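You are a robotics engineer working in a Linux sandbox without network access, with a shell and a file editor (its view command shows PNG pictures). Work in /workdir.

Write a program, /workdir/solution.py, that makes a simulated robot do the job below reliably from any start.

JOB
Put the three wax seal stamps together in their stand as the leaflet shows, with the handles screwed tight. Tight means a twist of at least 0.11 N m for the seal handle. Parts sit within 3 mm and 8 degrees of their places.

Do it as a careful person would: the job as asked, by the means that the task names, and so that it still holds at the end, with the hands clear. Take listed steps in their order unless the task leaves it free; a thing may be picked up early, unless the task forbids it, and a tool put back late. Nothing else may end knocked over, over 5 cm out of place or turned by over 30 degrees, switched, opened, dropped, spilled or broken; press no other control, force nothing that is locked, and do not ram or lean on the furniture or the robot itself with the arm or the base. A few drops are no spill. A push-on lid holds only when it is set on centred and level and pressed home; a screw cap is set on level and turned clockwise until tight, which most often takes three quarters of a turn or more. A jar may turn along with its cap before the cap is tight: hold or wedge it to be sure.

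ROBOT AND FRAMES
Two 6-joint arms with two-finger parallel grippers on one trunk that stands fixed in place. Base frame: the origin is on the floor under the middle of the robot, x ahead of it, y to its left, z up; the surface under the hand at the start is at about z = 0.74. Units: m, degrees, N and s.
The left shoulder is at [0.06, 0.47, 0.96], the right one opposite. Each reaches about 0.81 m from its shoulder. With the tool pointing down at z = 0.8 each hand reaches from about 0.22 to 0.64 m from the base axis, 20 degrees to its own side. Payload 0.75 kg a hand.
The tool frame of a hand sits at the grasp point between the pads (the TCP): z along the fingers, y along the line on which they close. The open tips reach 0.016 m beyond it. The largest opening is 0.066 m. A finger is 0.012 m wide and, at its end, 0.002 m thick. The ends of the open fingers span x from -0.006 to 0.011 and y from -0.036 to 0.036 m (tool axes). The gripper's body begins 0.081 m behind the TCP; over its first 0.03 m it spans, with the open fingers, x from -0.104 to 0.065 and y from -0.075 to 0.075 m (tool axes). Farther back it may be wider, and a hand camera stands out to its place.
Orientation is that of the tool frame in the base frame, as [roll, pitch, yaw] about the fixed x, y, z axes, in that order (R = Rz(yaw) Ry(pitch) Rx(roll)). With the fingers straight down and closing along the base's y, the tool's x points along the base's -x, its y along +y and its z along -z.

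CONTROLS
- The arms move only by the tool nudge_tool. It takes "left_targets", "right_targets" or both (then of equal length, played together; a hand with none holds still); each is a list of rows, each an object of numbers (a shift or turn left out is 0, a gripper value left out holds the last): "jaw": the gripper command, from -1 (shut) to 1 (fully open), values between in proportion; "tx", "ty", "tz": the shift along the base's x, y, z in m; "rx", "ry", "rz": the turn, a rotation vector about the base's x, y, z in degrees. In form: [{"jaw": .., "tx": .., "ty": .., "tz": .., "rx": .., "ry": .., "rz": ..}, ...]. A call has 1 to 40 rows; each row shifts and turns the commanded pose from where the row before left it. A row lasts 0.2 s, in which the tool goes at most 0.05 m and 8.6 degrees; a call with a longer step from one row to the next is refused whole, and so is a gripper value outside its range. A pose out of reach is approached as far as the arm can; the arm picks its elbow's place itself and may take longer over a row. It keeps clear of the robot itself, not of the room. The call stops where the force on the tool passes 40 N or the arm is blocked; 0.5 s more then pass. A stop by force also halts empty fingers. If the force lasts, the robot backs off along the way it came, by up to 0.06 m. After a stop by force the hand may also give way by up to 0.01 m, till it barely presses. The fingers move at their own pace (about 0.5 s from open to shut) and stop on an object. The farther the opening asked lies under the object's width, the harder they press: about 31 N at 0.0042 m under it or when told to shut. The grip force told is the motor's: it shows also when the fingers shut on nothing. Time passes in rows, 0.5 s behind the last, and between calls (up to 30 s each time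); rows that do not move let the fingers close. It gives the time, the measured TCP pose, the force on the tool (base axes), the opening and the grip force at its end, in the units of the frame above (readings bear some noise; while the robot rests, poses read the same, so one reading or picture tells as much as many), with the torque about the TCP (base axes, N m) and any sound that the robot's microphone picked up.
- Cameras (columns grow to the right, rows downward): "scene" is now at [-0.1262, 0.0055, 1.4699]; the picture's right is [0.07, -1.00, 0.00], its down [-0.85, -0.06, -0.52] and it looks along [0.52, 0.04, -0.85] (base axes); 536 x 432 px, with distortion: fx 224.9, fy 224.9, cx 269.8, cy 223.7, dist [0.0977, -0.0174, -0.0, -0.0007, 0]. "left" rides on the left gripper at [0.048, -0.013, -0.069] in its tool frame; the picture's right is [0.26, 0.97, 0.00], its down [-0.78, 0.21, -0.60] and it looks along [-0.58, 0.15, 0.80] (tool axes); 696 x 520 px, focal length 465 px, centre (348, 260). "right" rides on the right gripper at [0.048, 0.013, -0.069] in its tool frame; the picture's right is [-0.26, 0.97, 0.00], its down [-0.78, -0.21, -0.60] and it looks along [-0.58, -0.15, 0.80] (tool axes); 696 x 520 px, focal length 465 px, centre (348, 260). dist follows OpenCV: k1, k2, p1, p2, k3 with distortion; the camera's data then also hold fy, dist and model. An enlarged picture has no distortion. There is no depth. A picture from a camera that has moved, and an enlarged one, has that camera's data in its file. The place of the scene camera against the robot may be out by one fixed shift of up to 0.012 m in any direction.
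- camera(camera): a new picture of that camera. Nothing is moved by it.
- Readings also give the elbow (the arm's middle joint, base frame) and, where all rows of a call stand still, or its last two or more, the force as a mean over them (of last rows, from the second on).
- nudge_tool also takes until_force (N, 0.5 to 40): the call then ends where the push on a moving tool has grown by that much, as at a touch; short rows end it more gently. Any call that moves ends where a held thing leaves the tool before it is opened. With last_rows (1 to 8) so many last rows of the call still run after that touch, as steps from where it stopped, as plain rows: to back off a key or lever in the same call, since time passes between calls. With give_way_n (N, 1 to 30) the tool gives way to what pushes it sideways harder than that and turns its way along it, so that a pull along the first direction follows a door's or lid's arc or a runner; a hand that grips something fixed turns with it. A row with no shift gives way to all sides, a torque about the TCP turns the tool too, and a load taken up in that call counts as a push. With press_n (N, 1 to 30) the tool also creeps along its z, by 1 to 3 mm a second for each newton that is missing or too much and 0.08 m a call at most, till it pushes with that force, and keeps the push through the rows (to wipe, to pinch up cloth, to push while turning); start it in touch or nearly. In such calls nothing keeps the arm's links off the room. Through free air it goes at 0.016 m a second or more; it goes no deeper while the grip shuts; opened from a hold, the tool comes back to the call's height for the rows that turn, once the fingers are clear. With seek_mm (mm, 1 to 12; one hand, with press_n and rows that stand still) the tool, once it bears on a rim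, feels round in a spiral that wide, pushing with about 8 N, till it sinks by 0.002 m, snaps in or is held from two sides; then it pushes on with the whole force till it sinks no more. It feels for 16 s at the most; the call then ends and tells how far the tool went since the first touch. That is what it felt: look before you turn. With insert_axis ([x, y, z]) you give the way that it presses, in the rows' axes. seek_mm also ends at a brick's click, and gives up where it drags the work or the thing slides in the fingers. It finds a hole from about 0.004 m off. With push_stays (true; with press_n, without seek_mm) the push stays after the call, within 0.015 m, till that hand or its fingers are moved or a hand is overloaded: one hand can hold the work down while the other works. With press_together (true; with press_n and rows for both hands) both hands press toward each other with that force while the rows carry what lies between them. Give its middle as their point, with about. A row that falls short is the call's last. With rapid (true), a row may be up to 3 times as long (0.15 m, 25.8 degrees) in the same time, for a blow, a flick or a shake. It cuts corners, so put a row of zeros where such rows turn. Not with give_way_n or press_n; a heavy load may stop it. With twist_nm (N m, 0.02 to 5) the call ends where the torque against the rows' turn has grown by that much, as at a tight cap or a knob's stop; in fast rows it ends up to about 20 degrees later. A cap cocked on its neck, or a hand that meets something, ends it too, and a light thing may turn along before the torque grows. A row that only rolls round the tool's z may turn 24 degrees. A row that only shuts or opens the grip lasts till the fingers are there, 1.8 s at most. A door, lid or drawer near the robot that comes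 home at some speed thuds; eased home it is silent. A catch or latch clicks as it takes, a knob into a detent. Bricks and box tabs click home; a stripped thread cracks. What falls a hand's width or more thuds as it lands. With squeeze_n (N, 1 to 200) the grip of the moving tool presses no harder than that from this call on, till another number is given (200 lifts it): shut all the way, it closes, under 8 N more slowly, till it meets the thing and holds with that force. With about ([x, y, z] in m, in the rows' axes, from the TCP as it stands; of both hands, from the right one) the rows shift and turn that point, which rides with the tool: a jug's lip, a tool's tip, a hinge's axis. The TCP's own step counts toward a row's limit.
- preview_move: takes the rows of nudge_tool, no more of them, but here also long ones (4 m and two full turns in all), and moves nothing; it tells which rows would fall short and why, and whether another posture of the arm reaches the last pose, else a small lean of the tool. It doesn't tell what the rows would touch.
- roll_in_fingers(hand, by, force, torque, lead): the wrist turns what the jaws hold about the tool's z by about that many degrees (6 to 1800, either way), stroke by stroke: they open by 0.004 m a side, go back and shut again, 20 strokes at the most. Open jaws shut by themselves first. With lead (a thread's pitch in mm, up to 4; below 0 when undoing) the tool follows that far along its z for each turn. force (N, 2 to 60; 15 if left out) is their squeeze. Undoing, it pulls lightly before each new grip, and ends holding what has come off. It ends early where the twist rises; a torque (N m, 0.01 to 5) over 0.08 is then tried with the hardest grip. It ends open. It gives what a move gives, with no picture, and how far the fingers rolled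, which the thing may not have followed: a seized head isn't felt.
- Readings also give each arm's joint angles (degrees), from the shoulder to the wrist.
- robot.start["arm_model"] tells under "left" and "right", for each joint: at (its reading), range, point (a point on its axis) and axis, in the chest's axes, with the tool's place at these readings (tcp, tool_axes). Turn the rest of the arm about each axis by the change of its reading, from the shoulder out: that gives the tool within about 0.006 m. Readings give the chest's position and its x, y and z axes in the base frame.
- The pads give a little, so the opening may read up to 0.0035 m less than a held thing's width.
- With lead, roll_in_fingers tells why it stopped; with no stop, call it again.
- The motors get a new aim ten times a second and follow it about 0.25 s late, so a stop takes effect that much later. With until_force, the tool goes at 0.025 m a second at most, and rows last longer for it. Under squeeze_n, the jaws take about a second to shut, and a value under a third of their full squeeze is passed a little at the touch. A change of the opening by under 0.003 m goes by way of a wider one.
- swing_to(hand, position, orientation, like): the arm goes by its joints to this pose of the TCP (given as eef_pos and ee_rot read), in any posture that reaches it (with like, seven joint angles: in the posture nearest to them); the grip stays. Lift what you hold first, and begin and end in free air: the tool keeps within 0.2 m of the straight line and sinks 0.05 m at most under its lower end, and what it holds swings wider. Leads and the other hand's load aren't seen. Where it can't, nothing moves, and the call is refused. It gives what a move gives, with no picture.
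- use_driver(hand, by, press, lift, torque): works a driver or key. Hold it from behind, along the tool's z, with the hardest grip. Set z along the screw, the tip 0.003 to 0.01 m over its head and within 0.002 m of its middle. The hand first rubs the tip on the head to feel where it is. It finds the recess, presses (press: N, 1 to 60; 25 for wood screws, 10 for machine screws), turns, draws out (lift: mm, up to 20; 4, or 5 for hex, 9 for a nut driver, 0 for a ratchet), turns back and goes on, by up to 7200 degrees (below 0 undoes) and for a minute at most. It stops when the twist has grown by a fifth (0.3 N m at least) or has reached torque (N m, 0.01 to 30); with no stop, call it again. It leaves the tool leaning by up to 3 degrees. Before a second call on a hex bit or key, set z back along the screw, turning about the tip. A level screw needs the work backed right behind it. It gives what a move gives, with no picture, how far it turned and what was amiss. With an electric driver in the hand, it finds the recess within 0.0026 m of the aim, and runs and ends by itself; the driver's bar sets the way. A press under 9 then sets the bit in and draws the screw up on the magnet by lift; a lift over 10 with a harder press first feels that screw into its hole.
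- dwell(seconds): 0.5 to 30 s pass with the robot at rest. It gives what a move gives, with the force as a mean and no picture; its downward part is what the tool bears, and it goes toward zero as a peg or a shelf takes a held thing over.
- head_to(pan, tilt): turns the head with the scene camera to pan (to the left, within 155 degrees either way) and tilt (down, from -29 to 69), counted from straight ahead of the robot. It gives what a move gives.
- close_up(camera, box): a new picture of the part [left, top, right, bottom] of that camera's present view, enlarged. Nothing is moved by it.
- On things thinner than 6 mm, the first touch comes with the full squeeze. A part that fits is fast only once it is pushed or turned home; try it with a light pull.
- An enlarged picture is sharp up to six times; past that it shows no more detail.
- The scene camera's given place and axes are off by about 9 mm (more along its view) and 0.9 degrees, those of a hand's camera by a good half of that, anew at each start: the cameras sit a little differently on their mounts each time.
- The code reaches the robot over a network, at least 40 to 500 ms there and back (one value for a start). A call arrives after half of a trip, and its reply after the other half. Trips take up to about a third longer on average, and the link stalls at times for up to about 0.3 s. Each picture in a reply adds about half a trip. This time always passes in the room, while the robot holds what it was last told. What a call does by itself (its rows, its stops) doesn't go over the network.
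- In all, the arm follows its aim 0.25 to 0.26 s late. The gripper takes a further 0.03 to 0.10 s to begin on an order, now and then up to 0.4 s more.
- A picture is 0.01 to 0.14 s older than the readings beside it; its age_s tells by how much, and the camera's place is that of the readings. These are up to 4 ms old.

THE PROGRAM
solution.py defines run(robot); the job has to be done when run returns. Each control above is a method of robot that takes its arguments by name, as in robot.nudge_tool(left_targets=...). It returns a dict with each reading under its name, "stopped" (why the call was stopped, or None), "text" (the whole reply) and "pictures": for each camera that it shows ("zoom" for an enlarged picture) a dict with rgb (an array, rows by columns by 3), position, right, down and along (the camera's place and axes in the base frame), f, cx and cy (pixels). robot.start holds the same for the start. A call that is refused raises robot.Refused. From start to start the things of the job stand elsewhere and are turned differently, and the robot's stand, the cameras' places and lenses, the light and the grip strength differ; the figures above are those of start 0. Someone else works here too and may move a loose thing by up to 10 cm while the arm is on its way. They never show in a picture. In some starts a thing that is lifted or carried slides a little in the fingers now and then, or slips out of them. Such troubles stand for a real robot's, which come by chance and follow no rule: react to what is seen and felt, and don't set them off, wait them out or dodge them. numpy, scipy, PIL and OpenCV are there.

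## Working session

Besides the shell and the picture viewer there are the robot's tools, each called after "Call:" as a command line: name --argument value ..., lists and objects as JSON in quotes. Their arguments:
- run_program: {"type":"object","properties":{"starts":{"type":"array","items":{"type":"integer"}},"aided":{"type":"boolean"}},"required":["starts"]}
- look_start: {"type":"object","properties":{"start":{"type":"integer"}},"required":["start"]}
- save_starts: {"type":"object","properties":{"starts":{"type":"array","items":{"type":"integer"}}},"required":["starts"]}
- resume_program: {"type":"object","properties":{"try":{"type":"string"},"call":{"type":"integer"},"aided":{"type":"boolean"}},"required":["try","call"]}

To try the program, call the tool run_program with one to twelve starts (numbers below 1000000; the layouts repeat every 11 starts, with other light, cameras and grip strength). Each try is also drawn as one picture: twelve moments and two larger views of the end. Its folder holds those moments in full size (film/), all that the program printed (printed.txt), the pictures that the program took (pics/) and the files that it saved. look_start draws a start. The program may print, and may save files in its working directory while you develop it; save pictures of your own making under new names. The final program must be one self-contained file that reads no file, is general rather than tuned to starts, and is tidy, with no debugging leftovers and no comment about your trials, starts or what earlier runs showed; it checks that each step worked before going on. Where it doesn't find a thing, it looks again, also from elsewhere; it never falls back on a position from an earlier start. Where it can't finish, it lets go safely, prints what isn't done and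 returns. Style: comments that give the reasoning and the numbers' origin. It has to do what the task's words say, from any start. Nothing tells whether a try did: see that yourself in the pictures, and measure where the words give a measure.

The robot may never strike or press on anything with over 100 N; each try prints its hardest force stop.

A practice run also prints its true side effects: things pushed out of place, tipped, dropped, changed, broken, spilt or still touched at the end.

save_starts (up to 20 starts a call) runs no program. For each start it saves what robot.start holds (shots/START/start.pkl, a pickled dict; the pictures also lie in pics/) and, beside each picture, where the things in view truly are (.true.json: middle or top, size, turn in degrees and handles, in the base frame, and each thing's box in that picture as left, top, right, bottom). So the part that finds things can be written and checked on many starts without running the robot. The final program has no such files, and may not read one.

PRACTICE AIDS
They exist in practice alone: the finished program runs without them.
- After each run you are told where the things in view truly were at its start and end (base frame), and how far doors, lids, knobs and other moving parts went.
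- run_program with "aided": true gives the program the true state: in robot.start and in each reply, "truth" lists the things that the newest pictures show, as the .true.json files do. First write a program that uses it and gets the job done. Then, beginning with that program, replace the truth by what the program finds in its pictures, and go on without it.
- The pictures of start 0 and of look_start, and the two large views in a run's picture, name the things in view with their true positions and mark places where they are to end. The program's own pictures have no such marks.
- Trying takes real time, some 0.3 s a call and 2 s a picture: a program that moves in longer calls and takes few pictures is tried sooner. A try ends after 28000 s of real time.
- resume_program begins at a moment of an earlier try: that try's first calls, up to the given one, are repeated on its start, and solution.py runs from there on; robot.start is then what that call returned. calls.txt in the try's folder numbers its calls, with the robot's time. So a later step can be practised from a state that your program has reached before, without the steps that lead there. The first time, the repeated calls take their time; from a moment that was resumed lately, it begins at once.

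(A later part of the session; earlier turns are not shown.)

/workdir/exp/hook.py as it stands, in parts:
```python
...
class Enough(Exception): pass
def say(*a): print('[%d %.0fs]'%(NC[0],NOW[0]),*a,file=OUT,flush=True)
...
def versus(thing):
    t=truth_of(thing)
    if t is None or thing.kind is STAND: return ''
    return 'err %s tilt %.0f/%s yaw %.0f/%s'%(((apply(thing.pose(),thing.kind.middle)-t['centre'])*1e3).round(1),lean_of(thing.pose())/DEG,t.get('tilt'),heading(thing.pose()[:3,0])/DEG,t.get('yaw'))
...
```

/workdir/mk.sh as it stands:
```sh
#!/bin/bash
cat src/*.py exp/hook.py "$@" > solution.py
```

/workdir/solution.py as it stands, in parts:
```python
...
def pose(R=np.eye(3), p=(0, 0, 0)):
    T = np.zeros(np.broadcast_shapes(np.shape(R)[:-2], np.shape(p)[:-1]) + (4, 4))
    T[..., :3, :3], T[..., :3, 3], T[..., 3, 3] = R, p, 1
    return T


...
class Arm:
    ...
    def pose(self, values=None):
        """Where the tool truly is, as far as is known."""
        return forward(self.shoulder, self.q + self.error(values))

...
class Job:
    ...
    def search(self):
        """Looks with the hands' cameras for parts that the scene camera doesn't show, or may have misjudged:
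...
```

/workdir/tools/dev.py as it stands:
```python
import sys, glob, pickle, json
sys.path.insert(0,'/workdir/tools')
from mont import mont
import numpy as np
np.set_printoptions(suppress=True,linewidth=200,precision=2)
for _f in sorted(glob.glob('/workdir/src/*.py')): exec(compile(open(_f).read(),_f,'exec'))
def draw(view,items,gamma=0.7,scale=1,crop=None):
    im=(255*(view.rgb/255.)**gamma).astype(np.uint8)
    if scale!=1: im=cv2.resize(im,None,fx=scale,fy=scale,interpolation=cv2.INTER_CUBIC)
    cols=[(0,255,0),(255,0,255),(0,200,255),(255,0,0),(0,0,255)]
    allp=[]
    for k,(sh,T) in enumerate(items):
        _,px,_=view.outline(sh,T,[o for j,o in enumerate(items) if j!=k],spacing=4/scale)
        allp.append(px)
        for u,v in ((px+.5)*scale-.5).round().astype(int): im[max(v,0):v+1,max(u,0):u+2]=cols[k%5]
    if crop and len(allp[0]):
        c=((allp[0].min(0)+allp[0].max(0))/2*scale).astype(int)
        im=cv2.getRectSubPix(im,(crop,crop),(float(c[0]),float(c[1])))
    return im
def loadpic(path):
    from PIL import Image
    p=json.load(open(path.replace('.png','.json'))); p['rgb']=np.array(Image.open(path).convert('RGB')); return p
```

```bash
cd /workdir && cat src/g_find.py
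```

```text
# ---------------------------------------------------------------- finding things whose place is unknown

WORK_AREA = np.array([[0.22, -0.42], [0.78, 0.48]])   # the table, as far as the hands can work on it


def beyond(thing, point):
    """How far a point lies outside the stand or the board, seen from above; below 0 inside."""
    return float((np.abs(apply(inv(thing.pose()), point)[:2]) - thing.kind.solids[0, 3:5]).max())


def peaks(image, radius, least, most):
    """Pixels of the highest local maxima."""
    v, u = np.nonzero((image >= cv2.dilate(image, np.ones((2 * radius + 1,) * 2))) & (image > least))
    found = []
    for k in np.argsort(-image[v, u]):
        if len(found) < most and all(np.hypot(u[k] - a, v[k] - b) > radius for a, b in found):
            found.append((u[k], v[k]))
    return np.array(found, float)


class Sighting:
    """A way to explain a patch of a picture: a kind of thing in a pose, standing level or not."""

    def __init__(self, kind, T, level, score):
        self.kind, self.T, self.level, self.score = kind, T, level, score
        self.middle = apply(T, kind.middle)


class Search:
    """Goes through one shot for things, trying each in every way that it may rest."""

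    def __init__(self, world, shot):
        self.world, self.shot, self.view = world, shot, shot.view
        self.tints = {name: self.view.tint(name) for name in ("red", "teal", "gold")}
        self.grey = np.percentile(self.view.tone[::4, ::4, 2], 25)
        self.take_stock()

    def take_stock(self):
        """Notes where the camera is, and what the known things account for in the picture."""
        world, view = self.world, self.view
        self.camera, self.table = self.shot.camera(world.belief.value), world.table
        self.back = inv(self.camera)
        self.known = {thing: (thing.shape, self.back @ thing.pose()) for thing in world.things}
        for fingers in world.fingers(self.shot):
            view.free[view.silhouette(*fingers)] = 0
        self.explained = np.zeros_like(view.free)
        for shape, T in self.known.values():
            for u, v in view.outline(shape, T, spacing=1.5)[1].round().astype(int).tolist():
                cv2.circle(self.explained, (u, v), 2, 1, -1)

    def on_level(self, pixel, z):
        ray = np.concatenate([(pixel - self.view.centre) / self.view.f, np.ones_like(pixel[..., :1])], -1)
        ray = ray @ self.camera[:3, :3].T
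        return self.camera[:3, 3] + ray * (z - self.camera[2, 3]) / np.minimum(ray[..., 2:], -1e-3)

    def rested(self, kind, rest, pixel):
        """The resting pose moved to where its middle shows at that pixel, on whatever surface is there."""
        height = apply(rest, kind.middle)[2]
        level = self.table + (BOARD_TOP if kind is STAND else 0)
        if kind.width:
            for thing, top in ((self.world.board, BOARD_TOP), (self.world.stand, BOARD_TOP + STAND_TOP)):
                # On top its middle can't overhang, and below it can't reach into the edge.
                on, below = (beyond(thing, self.on_level(pixel, z + height)) for z in (self.table + top, level))
                if on < 0 or on < 9 * MM - below:
                    level = self.table + top
        return shifted(rest, np.r_[self.on_level(pixel, level + height)[:2], level])

    def doubt(self, kind, T, level, shift):
        tilt = 0.3 * DEG if level else 8 * DEG
        sure = level and not (kind.width and abs(beyond(self.world.board, T[:3, 3])) < 12 * MM)
        return covariance([shift, shift, 0.3 * MM if sure else 4 * MM], [tilt, tilt, 15 * DEG],
                          about=T[:3, :3] @ kind.middle)

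    def fitted(self, kind, T, level):
        view, turn = self.view, np.kron(np.eye(2), self.back[:3, :3])
        others = [known for thing, known in self.known.items() if thing is not self.world.leaflet
                  and (not thing.kind.width or norm(thing.pose()[:3, 3] - T[:3, 3]) < 0.15)]
        prior = np.linalg.inv(turn @ self.doubt(kind, T, level, 20 * MM) @ turn.T)
        T = fit_pose([(view, kind.shape)], self.back @ T, prior, (4, 3, 2, 1.5, 1.2), others).T
        # Only edges that nothing else explains speak for it; the rest of its outline counts as chance.
        whole = view.outline(kind.shape, T, clip=not kind.width)[1]
        _, pixels, normals = view.outline(kind.shape, T, others)
        own = self.explained[tuple(pixels.round().astype(int).T[::-1])] == 0
        if own.sum() < 10:
            return Sighting(kind, self.camera @ T, level, 0.0)

        def share(points):   # lines that fall together, as on a rim seen edge on, count once
            return 1 / np.exp(-np.sum((points[:, None] - whole) ** 2, 2) / 6).sum(1).clip(1)

        strength = view.match(pixels[own], normals[own], 1.2)[1]
        score = 0.2 + (strength - 0.2) @ share(pixels[own]) / share(whole).sum()
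        if kind.width:
            inside, edge, around = (view.silhouette(kind.shape, T, grow) for grow in (0, 2, 5))
            if kind.tint:   # it has to fill its colour's patch
                score *= self.tints[kind.tint][inside].mean() * (1 - self.tints[kind.tint][around & ~edge].mean())
            else:           # steel mirrors wood on its sides, but its top is grey; wood lies 0.25 above that
                score *= np.clip((self.grey + 0.28 - np.percentile(view.tone[inside, 2], 20)) / 0.14, 0.3, 1)
                score *= 1 - sum(tint[inside].mean() for tint in self.tints.values())
        return Sighting(kind, self.camera @ T, level, score * (1 if level else 0.85))

    def slid(self, kind, rest, pixel, reach):
        score, T = self.view.slide(kind.shape, self.back @ self.rested(kind, rest, pixel), reach)
        return score, rest, self.view.project(apply(T, kind.middle))

    def sightings(self, kind, pixel, reach, yaws=None):
        """The best few poses of such a thing within `reach` pixels of that one."""
        found = []
        for number, (rest, repeat) in enumerate(kind.rests):
            slid = [self.slid(kind, pose(rz(yaw)) @ rest, pixel, reach)
                    for yaw in (np.arange(0, max(repeat - DEG, DEG), 15 * DEG) if yaws is None else yaws)]
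            for score, turned, at in sorted(slid, key=lambda s: -s[0])[:2]:
                if score > 0.3:
                    at = self.slid(kind, turned, at, reach / 2)[2]   # again, as it is seen from there
                    found.append(self.fitted(kind, self.rested(kind, turned, at), number == 0))
        return found

    def accept(self, thing, sighting):
        T = sighting.T
        if sighting.level:   # the fit has given a little where nothing can
            rest = pose(rz(heading(T[:3, 0]))) @ thing.kind.rests[0][0]
            T = self.rested(thing.kind, rest, self.view.project(apply(self.back, sighting.middle)))
        elif thing.kind is COLLAR and T[:3, 2] @ (T[:3, 3] - self.world.board.pose()[:3, 3]) < 0:
            # Its ends look alike. If it has tipped off the board, its top is the one that points away.
            T = T @ pose(ry(np.pi), UP * COLLAR_LENGTH)
        thing.put(None, shifted(T, -UP * self.table), self.doubt(thing.kind, T, sighting.level, 0.05))
        thing.found = bool(self.world.see(self.shot, thing, least=0.2, tries=0))
        self.take_stock()
        return thing.found

    def large(self, thing, xs):
        """Looks for the stand or the leaflet, which face the robot."""
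        height = apply(thing.kind.rests[0][0], thing.kind.middle)[2]
        sightings = []
        for x, y in itertools.product(xs, (-0.15, 0, 0.15)):
            pixel = self.view.project(apply(self.back, (x, y, self.table + height)))
            sightings += self.sightings(thing.kind, pixel, 120, np.arange(-24, 25, 2) * DEG)
        best = max(sightings, key=lambda s: s.score, default=None)
        if best and best.score > 0.35:
            self.accept(thing, best)

    def open_ground(self):
        """The pixels where a lost part may show: over the work area, and not on a known part or the leaflet."""
        width, height = self.view.width, self.view.height
        coarse = np.dstack(np.meshgrid(np.arange(0, width, 4), np.arange(0, height, 4))) + 1.5
        places = self.on_level(coarse, self.table + 0.02)[..., :2]
        inside = ((places > WORK_AREA[0]) & (places < WORK_AREA[1])).all(2)
        ground = inside.repeat(4, 0).repeat(4, 1)[:height, :width] & (self.view.free > 0)
        for thing, known in self.known.items():
            if thing.kind.width or thing is self.world.leaflet:
                ground &= ~self.view.silhouette(*known)
        return ground

    def parts(self):
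        """Looks for the parts whose place is unknown; the coloured ones first, as they may hide a collar."""
        distance = norm(self.on_level(self.view.centre, self.table) - self.camera[:3, 3])
        radius = int(np.clip(9 * MM * self.view.f / distance, 8, 40))   # a collar's, in pixels
        for tint in ("red", "teal", "gold", None):
            lost = [part for part in self.world.parts if not part.found and part.kind.tint == tint]
            if not lost:
                continue
            if tint:
                patches = cv2.GaussianBlur(self.tints[tint], (0, 0), radius)
                seeds = peaks(patches * self.open_ground(), 2 * radius, 0.3, 8)
            else:
                seeds = peaks(self.view.roundness(radius) * self.open_ground(), radius, 0.02, 40)
            sightings = [sighting for kind in dict.fromkeys(part.kind for part in lost) for seed in seeds
                         for sighting in self.sightings(kind, seed, (2.5 if tint else 1.6) * radius)]
            while sightings:
                best = sightings.pop(int(np.argmax([sighting.score for sighting in sightings])))
                part = next((part for part in lost if part.kind is best.kind and not part.found), None)
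                if part and best.score > 0.2 and self.accept(part, best):
                    gaps = [norm(sighting.middle - best.middle) for sighting in sightings]
                    sightings = [s if gap > 45 * MM else self.fitted(s.kind, s.T, s.level)
                                 for s, gap in zip(sightings, gaps) if gap > 16 * MM]
```

```bash
cd /workdir && sed -n 120,200p exp/hook.py; cat exp/x_begin.py; cat > /tmp/x_ld.py <<'EOF'

def assemble(self):
    w=self.world
    for p in w.parts: say('BEFORE',p,p.found,p.pose()[:3,3].round(4),versus(p))
    for p in w.collars+[w.dies[0],w.handles[1]]: p.missed=True
    self.search()
    for p in w.parts: say('AFTER',p,p.found,p.pose()[:3,3].round(4),versus(p))
    for p in w.collars[:2]: p.found=False
    self.search()
    for p in w.parts: say('GRID',p,p.found,p.pose()[:3,3].round(4),versus(p))
    raise Enough()
Job.assemble=assemble
EOF
./mk.sh /tmp/x_ld.py && python3 -m py_compile solution.py
```

```text
        class R:
            start=pickle.load(open(d+'start.pkl','rb'))
            def __getattr__(s,n): return getattr(robot,n)
        r=R(); vars(self).update(vars(load(d+'state%04d.pkl'%RESUME[1],r))); NC[0]=RESUME[1]; self.begin=lambda:None; self.world.link.arms=self.arms
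        pickle.dump(r.start,open('start.pkl','wb'))
    else:
        _init(self,robot); pickle.dump(robot.start,open('start.pkl','wb'))
    JOB[0]=self
Job.__init__=init
Job.__getstate__=lambda s:{k:v for k,v in vars(s).items() if k!='begin'}
_run=run
def run(robot):
    try: _run(robot)
    except Enough: print('ENOUGH')
    except Exception: say(traceback.format_exc()); print('EXC',traceback.format_exc()[-300:])
    finally: pickle.dump(LOG,open('log.pkl','wb')); print('sim %.0f s, %d calls, %d pictures, cpu %.0f'%(NOW[0],NC[0],NPIC[0],time.process_time()))

def assemble(self):
    seen={}
    for l in LOG:
        for t in l[2].get('truth',[]): seen[t['name'],tuple(np.round(t['centre'],2))]=t
    TRUTH['now']=list(seen.values()); out=[]; errs=[]
    for p in self.world.parts:
        t=truth_of(p) if p.found else None
        if t is None: out.append('%s %s'%(p,'no truth' if p.found else 'LOST')); continue
        e=(apply(p.pose(),p.kind.middle)-t['centre'])*1e3; errs.append(e)
    mid=np.median(errs,0)
    for p in self.world.parts:
        t=truth_of(p) if p.found else None
        if t is None: continue
        e=(apply(p.pose(),p.kind.middle)-t['centre'])*1e3-mid; dt=abs(lean_of(p.pose())/DEG-t.get('tilt',0))
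        if norm(e)>7 or dt>10: out.append('%s off %s tilt %.0f'%(p,e.round(0),dt))
    print('BEGIN',mid.round(0),out); raise Enough()
Job.assemble=assemble
```

Call:
run_program --starts '[209,107,203]' --aided true

```text
start 209: the program ran to its end; ended at 134 s after 48 calls; force stops 0; side effects: none; picture: runs/042_start209/film.png
truly, at the start (base frame, m): square seal die middle [0.457, -0.084, 0.77], turned -126.0 degrees; seal collar middle [0.597, -0.006, 0.755], turned 13.0 degrees; hexagonal seal die middle [0.267, 0.261, 0.761], turned 69.0 degrees; seal collar middle [0.351, 0.055, 0.746], turned -98.0 degrees; oblong seal die middle [0.505, 0.195, 0.77], turned 31.0 degrees; seal collar middle [0.481, -0.233, 0.755], turned -68.0 degrees; seal handle middle [0.526, -0.244, 0.785], turned -120.0 degrees; seal handle middle [0.578, 0.224, 0.785], turned 124.0 degrees; seal handle middle [0.307, -0.098, 0.776], turned -71.0 degrees; seal project board middle [0.515, 0.02, 0.748], turned -90.0 degrees; seal stand middle [0.54, 0.02, 0.76], turned -90.0 degrees
truly, at the end (base frame, m): square seal die middle [0.457, -0.084, 0.77], turned -126.0 degrees; seal collar middle [0.597, -0.006, 0.755], turned 13.0 degrees; hexagonal seal die middle [0.267, 0.261, 0.761], turned 69.0 degrees; seal collar middle [0.351, 0.055, 0.746], turned -98.0 degrees; oblong seal die middle [0.505, 0.195, 0.77], turned 31.0 degrees; seal collar middle [0.481, -0.233, 0.755], turned -68.0 degrees; seal handle middle [0.526, -0.244, 0.785], turned -120.0 degrees; seal handle middle [0.578, 0.224, 0.785], turned 124.0 degrees; seal handle middle [0.307, -0.098, 0.776], turned -71.0 degrees; wax seal leaflet middle [0.788, 0.019, 0.873],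 turned -84.0 degrees; seal stand middle [0.54, 0.02, 0.76], turned -90.0 degrees; seal project board middle [0.515, 0.02, 0.748], turned -90.0 degrees
ENOUGH
sim 134 s, 48 calls, 23 pictures, cpu 21

start 107: the program ran to its end; ended at 105 s after 44 calls; force stops 0; side effects: none; picture: runs/042_start107/film.png
truly, at the start (base frame, m): square seal die middle [0.408, 0.143, 0.761], turned 114.0 degrees; seal collar middle [0.537, -0.104, 0.755], turned -111.0 degrees; hexagonal seal die middle [0.416, -0.178, 0.761], turned 40.0 degrees; seal collar middle [0.58, 0.378, 0.746], turned -174.0 degrees; oblong seal die middle [0.605, 0.33, 0.761], turned -121.0 degrees; seal collar middle [0.682, 0.12, 0.748], turned -91.0 degrees; seal handle middle [0.504, -0.048, 0.785], turned -34.0 degrees; seal handle middle [0.424, 0.01, 0.776], turned 61.0 degrees; seal handle middle [0.552, -0.174, 0.785], turned 72.0 degrees; seal project board middle [0.565, 0.02, 0.748], turned -90.0 degrees; seal stand middle [0.59, 0.02, 0.76], turned -90.0 degrees
truly, at the end (base frame, m): square seal die middle [0.408, 0.143, 0.761], turned 114.0 degrees; seal collar middle [0.537, -0.104, 0.755], turned -111.0 degrees; hexagonal seal die middle [0.416, -0.178, 0.761], turned 40.0 degrees; oblong seal die middle [0.605, 0.33, 0.761], turned -121.0 degrees; seal collar middle [0.682, 0.12, 0.748], turned -91.0 degrees; seal handle middle [0.504, -0.048, 0.785], turned -34.0 degrees; seal handle middle [0.424, 0.01, 0.776], turned 61.0 degrees; seal handle middle [0.552, -0.174, 0.785], turned 72.0 degrees; seal stand middle [0.59, 0.02, 0.76], turned -90.0 degrees; seal project board middle [0.565, 0.02, 0.748], turned -90.0 degrees; wax seal leaflet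 middle [0.839, 0.024, 0.873], turned -94.0 degrees
ENOUGH
sim 104 s, 44 calls, 21 pictures, cpu 20

start 203: the program ran to its end; ended at 113 s after 47 calls; force stops 0; side effects: none; picture: runs/042_start203/film.png
truly, at the start (base frame, m): square seal die middle [0.612, -0.237, 0.77], turned -47.0 degrees; seal collar middle [0.628, -0.099, 0.746], turned 137.0 degrees; hexagonal seal die middle [0.51, 0.369, 0.761], turned -175.0 degrees; seal collar middle [0.596, 0.319, 0.746], turned 15.0 degrees; oblong seal die middle [0.337, 0.117, 0.761], turned -145.0 degrees; seal collar middle [0.604, -0.191, 0.755], turned 53.0 degrees; seal handle middle [0.457, 0.028, 0.785], turned 5.0 degrees; seal handle middle [0.523, 0.27, 0.785], turned 101.0 degrees; seal handle middle [0.445, -0.281, 0.753], turned -1.0 degrees; seal project board middle [0.515, 0.02, 0.748], turned -90.0 degrees; seal stand middle [0.54, 0.02, 0.76], turned -90.0 degrees
truly, at the end (base frame, m): square seal die middle [0.612, -0.237, 0.77], turned -47.0 degrees; seal collar middle [0.628, -0.099, 0.746], turned 137.0 degrees; hexagonal seal die middle [0.51, 0.369, 0.761], turned -175.0 degrees; oblong seal die middle [0.337, 0.117, 0.761], turned -145.0 degrees; seal collar middle [0.604, -0.191, 0.755], turned 53.0 degrees; seal handle middle [0.457, 0.028, 0.785], turned 5.0 degrees; seal handle middle [0.523, 0.27, 0.785], turned 101.0 degrees; seal handle middle [0.445, -0.281, 0.753], turned -1.0 degrees; seal stand middle [0.54, 0.02, 0.76], turned -90.0 degrees; wax seal leaflet middle [0.795, 0.008, 0.873], turned -93.0 degrees; seal project board middle [0.515, 0.02, 0.748], turned -90.0 degrees
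ENOUGH
sim 113 s, 47 calls, 23 pictures, cpu 22
```

```bash
cd /workdir && for s in 209 107 203; do echo == $s; grep -E "BEFORE|AFTER|GRID|look_down|take_post|STOP|REACH|REFUSED" runs/042_start$s/dbg.txt | cut -c1-190; done
```

```text
== 209
[18 30s]   take_post -> True l [425.6  37.  894.9] az-30 l5 bend42 w66.0 F[-14.  18.  -1.] M[0.19 0.27 0.02]  cpu 0.1
[20 35s]   take_post -> True l [452.5 145.6 849.5] az-67 l25 bend87 w66.0 F[ 3. -2.  5.] M[ 0.08  0.31 -0.04]  cpu 0.1
[28 51s]   take_post -> True r [413.7   1.2 885.7] az23 l10 bend39 w66.0 F[-6. -9.  1.] M[-0.27  0.23 -0.03]  cpu 0.1
[30 57s]   take_post -> True r [ 455.1 -100.1  847.5] az67 l25 bend78 w66.0 F[2. 3. 4.] M[-0.24  0.24  0.11]  cpu 0.1
[32 63s] BEFORE square die True [ 0.45 -0.08  0.75] err [-8.8  2.4 -0.9] tilt 0/0 yaw 55/-126.0
[32 63s] BEFORE hexagonal die True [0.26 0.26 0.74] err [-8.2  1.6 -0.9] tilt 0/0 yaw 40/69.0
[32 63s] BEFORE oblong die True [0.5  0.2  0.75] err [-9.4  2.  -0.9] tilt 0/0 yaw 120/31.0
[32 63s] BEFORE collar True [0.34 0.06 0.74] err [-8.3  1.5 -0.3] tilt 0/0 yaw -0/-98.0
[32 63s] BEFORE collar True [ 0.47 -0.23  0.75] err [-7.8  2.3 -0.3] tilt 0/0 yaw 1/-68.0
[32 63s] BEFORE collar True [ 0.59 -0.    0.75] err [-8.9  2.4 -0.3] tilt 0/0 yaw 0/13.0
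[32 63s] BEFORE red handle True [ 0.52 -0.24  0.75] err [-6.9  2.  -1.5] tilt 0/0 yaw -1/-120.0
[32 63s] BEFORE teal handle True [0.57 0.23 0.75] err [-8.7  2.3 -0.8] tilt 0/0 yaw -2/124.0
[32 63s] BEFORE yellow handle True [ 0.3  -0.1   0.74] err [-7.9  1.7 -0.8] tilt 0/0 yaw 1/-71.0
[33 69s]   take_post -> True r [ 463.  -102.2  930.3] az-120 l-40 bend85 w66.0 F[0. 0. 5.] M[-0.18  0.23  0.17]  cpu 0.3
[34 69s]   look_down -> None   cpu 0.8
[36 82s]   take_post -> True l [369.   58.1 908.2] az105 l-35 bend91 w66.0 F[ 2. -1.  6.] M[ 0.19  0.22 -0.22]  cpu 0.3
[37 82s]   look_down -> None   cpu 1.0
[39 96s]   take_post -> True r [ 493.6 -245.1  918.3] az-135 l-35 bend96 w66.0 F[2. 0. 5.] M[-0.12  0.3   0.14]  cpu 0.4
[40 96s]   look_down -> None   cpu 1.5
[41 101s]   take_post -> True r [593.6 -37.5 915.2] az-128 l-45 bend45 w66.0 F[4. 2. 6.] M[-0.21  0.23  0.07]  cpu 0.1
[42 101s]   look_down -> None   cpu 1.6
[44 116s]   take_post -> True l [577.3 253.4 947.6] az142 l-40 bend81 w66.0 F[ 4. -0.  6.] M[ 0.09  0.3  -0.16]  cpu 0.2
[45 116s]   look_down -> None   cpu 0.7
[45 116s] AFTER square die True [ 0.45 -0.08  0.75] err [-8.1  2.9 -1.2] tilt 0/0 yaw 54/-126.0
[45 116s] AFTER hexagonal die True [0.26 0.26 0.74] err [-7.7  2.3 -1.2] tilt 0/0 yaw 40/69.0
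[45 116s] AFTER oblong die True [0.5  0.2  0.75] err [-8.9  2.7 -1.2] tilt 0/0 yaw 120/31.0
[45 116s] AFTER collar True [0.34 0.06 0.74] err [-8.4  2.6 -0.6] tilt 0/0 yaw -2/-98.0
[45 116s] AFTER collar True [ 0.47 -0.23  0.75] err [-8.3  2.8 -0.6] tilt 0/0 yaw -1/-68.0
[45 116s] AFTER collar True [ 0.59 -0.    0.75] err [-8.3  3.5 -0.6] tilt 0/0 yaw 1/13.0
[45 116s] AFTER red handle True [ 0.52 -0.24  0.75] err [-6.9  2.7 -1.8] tilt 0/0 yaw -1/-120.0
[45 116s] AFTER teal handle True [0.57 0.23 0.75] err [-8.1  4.3 -1.1] tilt 0/0 yaw 0/124.0
[45 116s] AFTER yellow handle True [ 0.3  -0.1   0.74] err [-7.8  2.4 -1.1] tilt 0/0 yaw 1/-71.0
[47 134s]   take_post -> True l [640.6 108.  902.4] az158 l-40 bend42 w66.0 F[-16.  11.   1.] M[0.13 0.32 0.02]  cpu 0.1
[48 134s]   look_down -> None   cpu 1.7
[48 134s] GRID square die True [ 0.45 -0.08  0.75] err [-8.   3.  -1.5] tilt 0/0 yaw 54/-126.0
[48 134s] GRID hexagonal die True [0.26 0.26 0.74] err [-8.   2.2 -1.5] tilt 0/0 yaw 40/69.0
[48 134s] GRID oblong die True [0.5  0.2  0.75] err [-9.1  2.8 -1.5] tilt 0/0 yaw 120/31.0
[48 134s] GRID collar True [0.67 0.13 0.75] err [ 81.6 138.4  -7.4] tilt 85/0 yaw 4/13.0
[48 134s] GRID collar True [0.68 0.09 0.75] err [85.7 95.3 -7.5] tilt 83/0 yaw 6/13.0
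[48 134s] GRID collar True [ 0.59 -0.    0.75] err [-8.1  3.7 -0.9] tilt 0/0 yaw 1/13.0
[48 134s] GRID red handle True [ 0.52 -0.24  0.75] err [-6.6  2.8 -2.1] tilt 0/0 yaw -1/-120.0
[48 134s] GRID teal handle True [0.57 0.23 0.75] err [-8.1  4.4 -1.5] tilt 0/0 yaw 0/124.0
[48 134s] GRID yellow handle True [ 0.3  -0.1   0.74] err [-7.7  2.3 -1.4] tilt 0/0 yaw 1/-71.0
== 107
[16 25s]   take_post -> True l [462.6  43.  884.8] az-23 l10 bend41 w66.0 F[-10.  12.  -0.] M[0.17 0.28 0.03]  cpu 0.1
[18 30s]   take_post -> True l [513.1 136.  849.3] az-67 l25 bend70 w66.0 F[2. 0. 4.] M[ 0.17  0.23 -0.13]  cpu 0.1
[26 45s]   take_post -> True r [464.5  -8.8 878.3] az23 l16 bend37 w66.0 F[2. 3. 4.] M[-0.12  0.23  0.01]  cpu 0.1
[28 51s]   take_post -> True r [ 518.4 -102.1  859. ] az67 l20 bend55 w66.0 F[-3. -0.  3.] M[-0.11  0.09  0.02]  cpu 0.1
[30 57s] BEFORE square die True [0.41 0.14 0.74] err [ 4.4 -4.2  0.3] tilt 0/0 yaw 22/114.0
[30 57s] BEFORE hexagonal die True [ 0.42 -0.18  0.74] err [ 1.8 -4.1  0.3] tilt 0/0 yaw 9/40.0
[30 57s] BEFORE oblong die True [0.61 0.32 0.74] err [ 5.  -5.3  0.3] tilt 0/0 yaw 148/-121.0
[30 57s] BEFORE collar True [ 0.54 -0.11  0.75] err [ 1.5 -4.6  0.9] tilt 0/0 yaw 1/-111.0
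[30 57s] BEFORE collar True [0.59 0.37 0.74] err [ 5.2 -5.3  0.9] tilt 0/0 yaw 0/-174.0
[30 57s] BEFORE collar True [0.68 0.11 0.75] err [ 2.1 -5.8  1.7] tilt 89/90 yaw -179/-91.0
[30 57s] BEFORE red handle True [ 0.51 -0.05  0.75] err [ 2.7 -4.5  0.4] tilt 0/0 yaw 2/-34.0
[30 57s] BEFORE teal handle True [0.43 0.01 0.74] err [ 2.3 -4.1  0.4] tilt 0/0 yaw -5/61.0
[30 57s] BEFORE yellow handle True [ 0.55 -0.18  0.75] err [ 0.8 -4.6  0.4] tilt 0/0 yaw 4/72.0
[31 63s]   take_post -> True l [429.3 158.9 924.1] az120 l-40 bend101 w66.0 F[ 2. -1.  5.] M[ 0.1   0.18 -0.16]  cpu 0.3
[32 63s]   look_down -> None   cpu 0.8
[34 76s]   take_post -> True r [ 552.1 -132.6  918. ] az-127 l-40 bend72 w66.0 F[4. 1. 4.] M[-0.13  0.24  0.12]  cpu 0.2
[35 76s]   look_down -> None   cpu 1.5
[37 90s]   take_post -> True l [588.  402.5 908.2] az150 l-40 bend90 w66.0 F[3. 1. 6.] M[-0.05  0.24 -0.2 ]  cpu 0.2
[38 90s]   look_down -> None   cpu 1.0
[39 95s]   take_post -> True l [680.5 147.9 912.5] az142 l-45 bend40 w66.0 F[-22.  10.  -1.] M[-0.18 -0.22  0.07]  cpu 0.1
[40 95s]   look_down -> None   cpu 1.3
[41 100s]   take_post -> True l [441.7  36.7 936.6] az112 l-45 bend81 w66.0 F[ 13. -10.  -3.] M[ 0.06  0.25 -0.16]  cpu 0.2
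[42 100s]   look_down -> None   cpu 0.6
[42 100s] AFTER square die True [0.41 0.14 0.74] err [ 3.  -3.1 -0.2] tilt 0/0 yaw 24/114.0
[42 100s] AFTER hexagonal die True [ 0.42 -0.18  0.74] err [ 2.5 -4.  -0.2] tilt 0/0 yaw 9/40.0
[42 100s] AFTER oblong die True [0.61 0.33 0.74] err [ 4.4 -4.8 -0.2] tilt 0/0 yaw 148/-121.0
[42 100s] AFTER collar True [ 0.54 -0.11  0.75] err [ 1.9 -4.6  0.4] tilt 0/0 yaw -3/-111.0
[42 100s] AFTER collar True [0.58 0.37 0.74] err [ 47.7 476.6  -8.6] tilt 0/0 yaw -1/-111.0
[42 100s] AFTER collar True [0.68 0.12 0.75] err [149.4 219.1  -6.5] tilt 91/0 yaw -4/-111.0
[42 100s] AFTER red handle True [ 0.51 -0.05  0.75] err [ 3.  -4.1 -0.1] tilt 0/0 yaw 2/-34.0
[42 100s] AFTER teal handle True [0.43 0.01 0.74] err [ 2.4 -3.5 -0.1] tilt 0/0 yaw -2/61.0
[42 100s] AFTER yellow handle True [ 0.55 -0.18  0.75] err [ 1.4 -4.2 -0.1] tilt 0/0 yaw 4/72.0
[43 104s]   take_post -> True l [640.4 116.8 900.3] az135 l-45 bend50 w66.0 F[ 4. -2.  4.] M[ 0.15  0.2  -0.12]  cpu 0.1
[44 104s]   look_down -> None   cpu 1.5
[44 104s] GRID square die True [0.41 0.14 0.74] err [ 3.3 -3.1 -0.3] tilt 0/0 yaw 24/114.0
[44 104s] GRID hexagonal die True [ 0.42 -0.18  0.74] err [ 2.7 -4.  -0.3] tilt 0/0 yaw 9/40.0
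[44 104s] GRID oblong die True [0.61 0.33 0.74] err [ 4.6 -4.8 -0.3] tilt 0/0 yaw 148/-121.0
[44 104s] GRID collar True [0.78 0.1  0.75] err [99.4 -9.5  1.2] tilt 92/90 yaw -114/-91.0
[44 104s] GRID collar True [0.76 0.16 0.75] err [81.  34.7  0.7] tilt 72/90 yaw 175/-91.0
[44 104s] GRID collar True [0.68 0.12 0.75] err [ 4.5 -5.   0.3] tilt 91/90 yaw -5/-91.0
[44 104s] GRID red handle True [ 0.51 -0.05  0.75] err [ 3.3 -4.1 -0.2] tilt 0/0 yaw 2/-34.0
[44 104s] GRID teal handle True [0.43 0.01 0.74] err [ 2.7 -3.5 -0.2] tilt 0/0 yaw -2/61.0
[44 104s] GRID yellow handle True [ 0.55 -0.18  0.75] err [ 1.7 -4.2 -0.2] tilt 0/0 yaw 4/72.0
== 203
[18 25s]   take_post -> True l [436.   37.  894.7] az-23 l5 bend38 w66.0 F[-13.  15.   0.] M[ 0.22  0.28 -0.02]  cpu 0.1
[20 31s]   take_post -> True l [471.5 149.8 848.2] az-68 l25 bend83 w66.0 F[ 3. -0.  4.] M[ 0.02  0.33 -0.12]  cpu 0.1
[28 45s]   take_post -> True r [431.6 -10.  883.3] az30 l10 bend39 w66.0 F[-13. -16.   0.] M[-0.28  0.25  0.02]  cpu 0.1
[30 50s]   take_post -> True r [ 464.6 -100.7  846.9] az67 l25 bend76 w66.0 F[2. 1. 5.] M[-0.21  0.28  0.11]  cpu 0.1
[32 56s] BEFORE square die True [ 0.61 -0.23  0.75] err [ 2.3  3.4 -1.2] tilt 0/0 yaw 46/-47.0
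[32 56s] BEFORE hexagonal die True [0.51 0.37 0.74] err [ 1.7  2.8 -0.5] tilt 0/0 yaw 37/-175.0
[32 56s] BEFORE oblong die True [0.34 0.12 0.74] err [ 3.   2.4 -0.5] tilt 0/0 yaw 124/-145.0
[32 56s] BEFORE collar True [ 0.61 -0.19  0.75] err [2.  3.2 0.1] tilt 0/0 yaw 1/53.0
[32 56s] BEFORE collar True [0.6  0.32 0.74] err [1.  2.3 0.1] tilt 0/0 yaw -1/15.0
[32 56s] BEFORE collar True [ 0.63 -0.1   0.74] err [1.4 2.7 0.1] tilt 0/0 yaw 1/137.0
[32 56s] BEFORE red handle True [0.46 0.03 0.75] err [ 2.4  2.6 -0.4] tilt 0/0 yaw -5/5.0
[32 56s] BEFORE teal handle True [0.53 0.27 0.75] err [ 2.2  2.9 -0.4] tilt 0/0 yaw -3/101.0
[32 56s] BEFORE yellow handle True [ 0.45 -0.24  0.75] err [ 4.4  1.9 -2.6] tilt 82/83 yaw -111/-1.0
[33 62s]   take_post -> True r [ 621.  -259.5  931.2] az-143 l-40 bend71 w66.0 F[ 2. -0.  4.] M[-0.09  0.26  0.1 ]  cpu 0.2
[34 62s]   look_down -> None   cpu 0.7
[35 66s]   take_post -> True r [ 614.9 -213.7  916.4] az-142 l-40 bend69 w66.0 F[4. 2. 6.] M[-0.16  0.36  0.07]  cpu 0.2
[36 66s]   look_down -> None   cpu 1.4
[38 80s]   take_post -> True l [601.1 348.3 907.3] az150 l-40 bend85 w66.0 F[ 2. -0.  5.] M[ 0.01  0.29 -0.25]  cpu 0.2
[39 80s]   look_down -> None   cpu 1.3
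[41 94s]   take_post -> True r [ 630.2 -131.4  908.3] az-135 l-45 bend56 w66.0 F[4. 1. 4.] M[-0.18  0.36  0.16]  cpu 0.1
[42 94s]   look_down -> None   cpu 1.5
[44 109s]   take_post -> True l [531.8 297.7 945.8] az143 l-40 bend95 w66.0 F[0. 0. 4.] M[ 0.    0.21 -0.18]  cpu 0.4
[45 109s]   look_down -> None   cpu 0.8
[45 109s] AFTER square die True [ 0.61 -0.24  0.74] err [ 3.   1.5 -6.6] tilt 0/0 yaw 43/-47.0
[45 109s] AFTER hexagonal die True [0.51 0.37 0.74] err [ 2.8  1.4 -1.9] tilt 0/0 yaw 37/-175.0
[45 109s] AFTER oblong die True [0.34 0.12 0.74] err [ 3.6  1.4 -1.9] tilt 0/0 yaw 124/-145.0
[45 109s] AFTER collar True [ 0.61 -0.19  0.75] err [ 3.3  0.5 -1.2] tilt 0/0 yaw -0/53.0
[45 109s] AFTER collar True [0.6  0.32 0.74] err [ 2.1  2.2 -1.3] tilt 0/0 yaw -2/15.0
[45 109s] AFTER collar True [ 0.63 -0.1   0.74] err [ 2.9  0.3 -1.3] tilt 0/0 yaw 1/137.0
[45 109s] AFTER red handle True [0.46 0.03 0.75] err [ 2.9  1.4 -1.8] tilt 0/0 yaw -5/5.0
[45 109s] AFTER teal handle True [0.53 0.27 0.75] err [ 2.5  2.1 -1.8] tilt 0/0 yaw -0/101.0
[45 109s] AFTER yellow handle True [ 0.45 -0.24  0.74] err [ 4.3  0.7 -4. ] tilt 82/83 yaw -111/-1.0
[46 113s]   take_post -> True l [641.  115.7 898.3] az135 l-45 bend49 w66.0 F[ 4. -1.  4.] M[ 0.14  0.31 -0.2 ]  cpu 0.1
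[47 113s]   look_down -> None   cpu 1.5
[47 113s] GRID square die True [ 0.61 -0.23  0.74] err [ 2.5  2.4 -7.2] tilt 0/0 yaw 43/-47.0
[47 113s] GRID hexagonal die True [0.51 0.37 0.74] err [ 1.4  2.  -2.5] tilt 0/0 yaw 37/-175.0
[47 113s] GRID oblong die True [0.34 0.12 0.74] err [ 2.6  1.8 -2.5] tilt 0/0 yaw 124/-145.0
[47 113s] GRID collar True [ 0.71 -0.05  0.75] err [83.  48.7  0.6] tilt 93/0 yaw -148/137.0
[47 113s] GRID collar True [0.72 0.07 0.75] err [ 90.4 172.2   0.8] tilt 88/0 yaw 77/137.0
[47 113s] GRID collar True [ 0.63 -0.1   0.74] err [ 2.3  1.2 -1.9] tilt 0/0 yaw 1/137.0
[47 113s] GRID red handle True [0.46 0.03 0.75] err [ 2.   2.  -2.4] tilt 0/0 yaw -5/5.0
[47 113s] GRID teal handle True [0.52 0.27 0.75] err [ 1.5  2.7 -2.4] tilt 0/0 yaw -0/101.0
[47 113s] GRID yellow handle True [ 0.45 -0.24  0.74] err [ 4.   1.2 -4.5] tilt 82/83 yaw -111/-1.0
```

```bash
cd /workdir && cat tools/off.py; cat tools/pm.py; for s in 209 107 203; do echo == $s; grep -B8 -m1 "GRID" runs/042_start$s/dbg.txt | cut -c1-170; ls runs/042_start$s/pics | grep png | tail -3; ls runs/042_start$s | grep fit | tail -4; done
```

```text
"""a Job built offline on a saved start, fed with a run's pictures"""
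from dev import *
class Off:
    def __init__(s,run,start):
        class R: pass
        R.start=pickle.load(open('/workdir/shots/%d/start.pkl'%start,'rb'))
        s.job=Job(R); s.w=s.job.world; s.D='/workdir/runs/%s/pics/'%run
        for a in s.w.arms: a.parked=True
        s.width=0.066
        Arm.width=property(lambda a:s.width)
        w=s.w
        w.fingers=lambda shot:[(finger_mask(s.width),inv(w.belief.value[shot.arm.name,'mount']))] if shot.arm else []
    def pic(s,n): return loadpic(glob.glob(s.D+'%03d_*.png'%n)[0])
    def scene(s,n):
        ps=[];k=n+1
        while glob.glob(s.D+'%03d_zoom.png'%k) and s.pic(k)['position'][2]>1.3: ps.append(s.pic(k)); k+=1
        view=View(stitched(ps)); return Shot(view,lambda v:view.told@v['scene'])
    def hand(s,n,side):
        view=View(s.pic(n)); s.w.picture=lambda *k:view; return s.w.shoot(s.w.arms[side])
    def begin(s,n,cal):
        w=s.w; se=Search(w,s.scene(n)); se.large(w.stand,(.5,.62))
        w.board.put(w.stand,BOARD_FROM_STAND,covariance([MM,MM,.2*MM],np.array([.05,.05,.4])*DEG)); w.see(se.shot,w.board)
        se.take_stock(); se.large(w.leaflet,(.75,.85)); se.parts()
        for side in (0,1):
            a=w.arms[side]; m=cal[side]
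            sights=[(View(s.pic(k)),finger_shape(x)) for k,x in zip(m[:2],(50*MM,14*MM))]
            rel=lambda v:inv(v[a.name,'mount']); T,_,S=w.belief.expect(rel); view,shape=sights[0]
            f=max((view.slide(shape,shifted(T,UP*d*MM),90,blur=6) for d in range(-12,13,4)),key=lambda f:f[0])[1]
            fit=fit_pose(sights,pose(T[:3,:3],f[:3,3]),np.linalg.inv(S),(16,12,8,6,4,3,2,1.5,1.5),expected=T)
            if fit.support>.4: w.belief.learn(rel,fit.shift,fit.doubt)
            for k in m[2:]:
                sh=s.hand(k,side); print('cal',k,w.see(sh,w.stand,least=.4,tries=96),w.see(sh,w.board))
def tell(p): return '%s %s tilt %.0f az %.0f'%(p,(apply(p.pose(),p.kind.middle)*1e3).round(0),lean_of(p.pose())/DEG,heading(p.pose()[:3,2])/DEG) if p.found else '%s none'%p
"""montage of a run's pictures: pm.py RUN n1 n2 ... (picture numbers)"""
import sys,glob,cv2,numpy as np
run=sys.argv[1]; ts=[]
for n in sys.argv[2:]:
    f=glob.glob(f'/workdir/runs/{run}/pics/{int(n):03d}_*.png')[0]
    h=cv2.resize(cv2.imread(f),(400,300),interpolation=cv2.INTER_AREA)
    cv2.putText(h,f.split('/')[-1][:-4],(5,22),0,.7,(0,0,255),2); ts.append(h)
while len(ts)%4: ts.append(0*ts[0])
cv2.imwrite('/tmp/m.png',np.vstack([np.hstack(ts[i:i+4]) for i in range(0,len(ts),4)]))
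== 209
[45 116s] search
[47 134s]   take_post -> True l [640.6 108.  902.4] az158 l-40 bend42 w66.0 F[-16.  11.   1.] M[0.13 0.32 0.02]  cpu 0.1
[48 134s]     see True #31 l stand sup 0.53 n 227 sur 4.7 d [ 1.7  0.7  0.1 -0.5 -1.2  0.2] 0.2s 
[48 134s]     see None #32 l collar sup 0.00 n 0 sur 0.0 d [0. 0. 0. 0. 0. 0.] 0.0s 
[48 134s]     see True #33 l collar sup 0.31 n 40 sur 0.1 d [ 0.1 -2.3  0.   0.1 -1.1 -1. ] 0.0s err [ 81.6 138.4  -7.4] tilt 85/0 yaw 4/13.0
[48 134s]     see True #34 l collar sup 0.31 n 39 sur 0.0 d [-0.1 -0.  -0.1  0.1 -0.6  0.1] 0.0s err [85.7 95.3 -7.5] tilt 83/0 yaw 6/13.0
[48 134s]   look_down -> None   cpu 1.7
[48 134s]   search -> None   cpu 1.7
[48 134s] GRID square die True [ 0.45 -0.08  0.75] err [-8.   3.  -1.5] tilt 0/0 yaw 54/-126.0
057_right.png
062_left.png
067_left.png
fit028.jpg
fit030.jpg
fit033.jpg
fit034.jpg
== 107
[42 100s] AFTER yellow handle True [ 0.55 -0.18  0.75] err [ 1.4 -4.2 -0.1] tilt 0/0 yaw 4/72.0
[42 100s] search
[43 104s]   take_post -> True l [640.4 116.8 900.3] az135 l-45 bend50 w66.0 F[ 4. -2.  4.] M[ 0.15  0.2  -0.12]  cpu 0.1
[44 104s]     see True #31 l stand sup 0.62 n 430 sur 1.6 d [ 0.8  0.2  1.4 -0.  -0.3 -0. ] 0.2s 
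[44 104s]     see True #32 l collar sup 0.36 n 35 sur 0.1 d [-0.2  0.1  0.3 -0.6  0.4 -0.2] 0.0s err [99.5 -9.5  1.2] tilt 92/90 yaw -114/-91.0
[44 104s]     see True #33 l collar sup 0.30 n 57 sur 0.9 d [ 3.6 13.3  0.1 -0.4 -2.8  1.5] 0.0s err [81.  34.7  0.7] tilt 72/90 yaw 175/-91.0
[44 104s]   look_down -> None   cpu 1.5
[44 104s]   search -> None   cpu 1.5
[44 104s] GRID square die True [0.41 0.14 0.74] err [ 3.3 -3.1 -0.3] tilt 0/0 yaw 24/114.0
053_left.png
056_left.png
059_left.png
fit028.jpg
fit030.jpg
fit032.jpg
fit033.jpg
== 203
[45 109s] search
[46 113s]   take_post -> True l [641.  115.7 898.3] az135 l-45 bend49 w66.0 F[ 4. -1.  4.] M[ 0.14  0.31 -0.2 ]  cpu 0.1
[47 113s]     see True #31 l stand sup 0.67 n 229 sur 7.5 d [-0.7 -0.5 -0.6 -0.6 -0.8  0.2] 0.2s 
[47 113s]     see None #32 l collar sup 0.83 n 14 sur 0.0 d [-0.1  0.  -0.1  0.9 -0.6 -0.5] 0.0s 
[47 113s]     see True #33 l collar sup 0.22 n 31 sur 0.1 d [-4.4  7.1  0.   0.1 -0.   2.9] 0.0s err [83.  48.7  0.6] tilt 93/0 yaw -148/137.0
[47 113s]     see True #34 l collar sup 0.36 n 60 sur 0.1 d [-0.   0.   0.1  0.1 -0.   0.2] 0.0s err [ 90.4 172.2   0.8] tilt 88/0 yaw 77/137.0
[47 113s]   look_down -> None   cpu 1.5
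[47 113s]   search -> None   cpu 1.5
[47 113s] GRID square die True [ 0.61 -0.23  0.74] err [ 2.5  2.4 -7.2] tilt 0/0 yaw 43/-47.0
054_right.png
059_left.png
061_left.png
fit030.jpg
fit032.jpg
fit033.jpg
fit034.jpg
```

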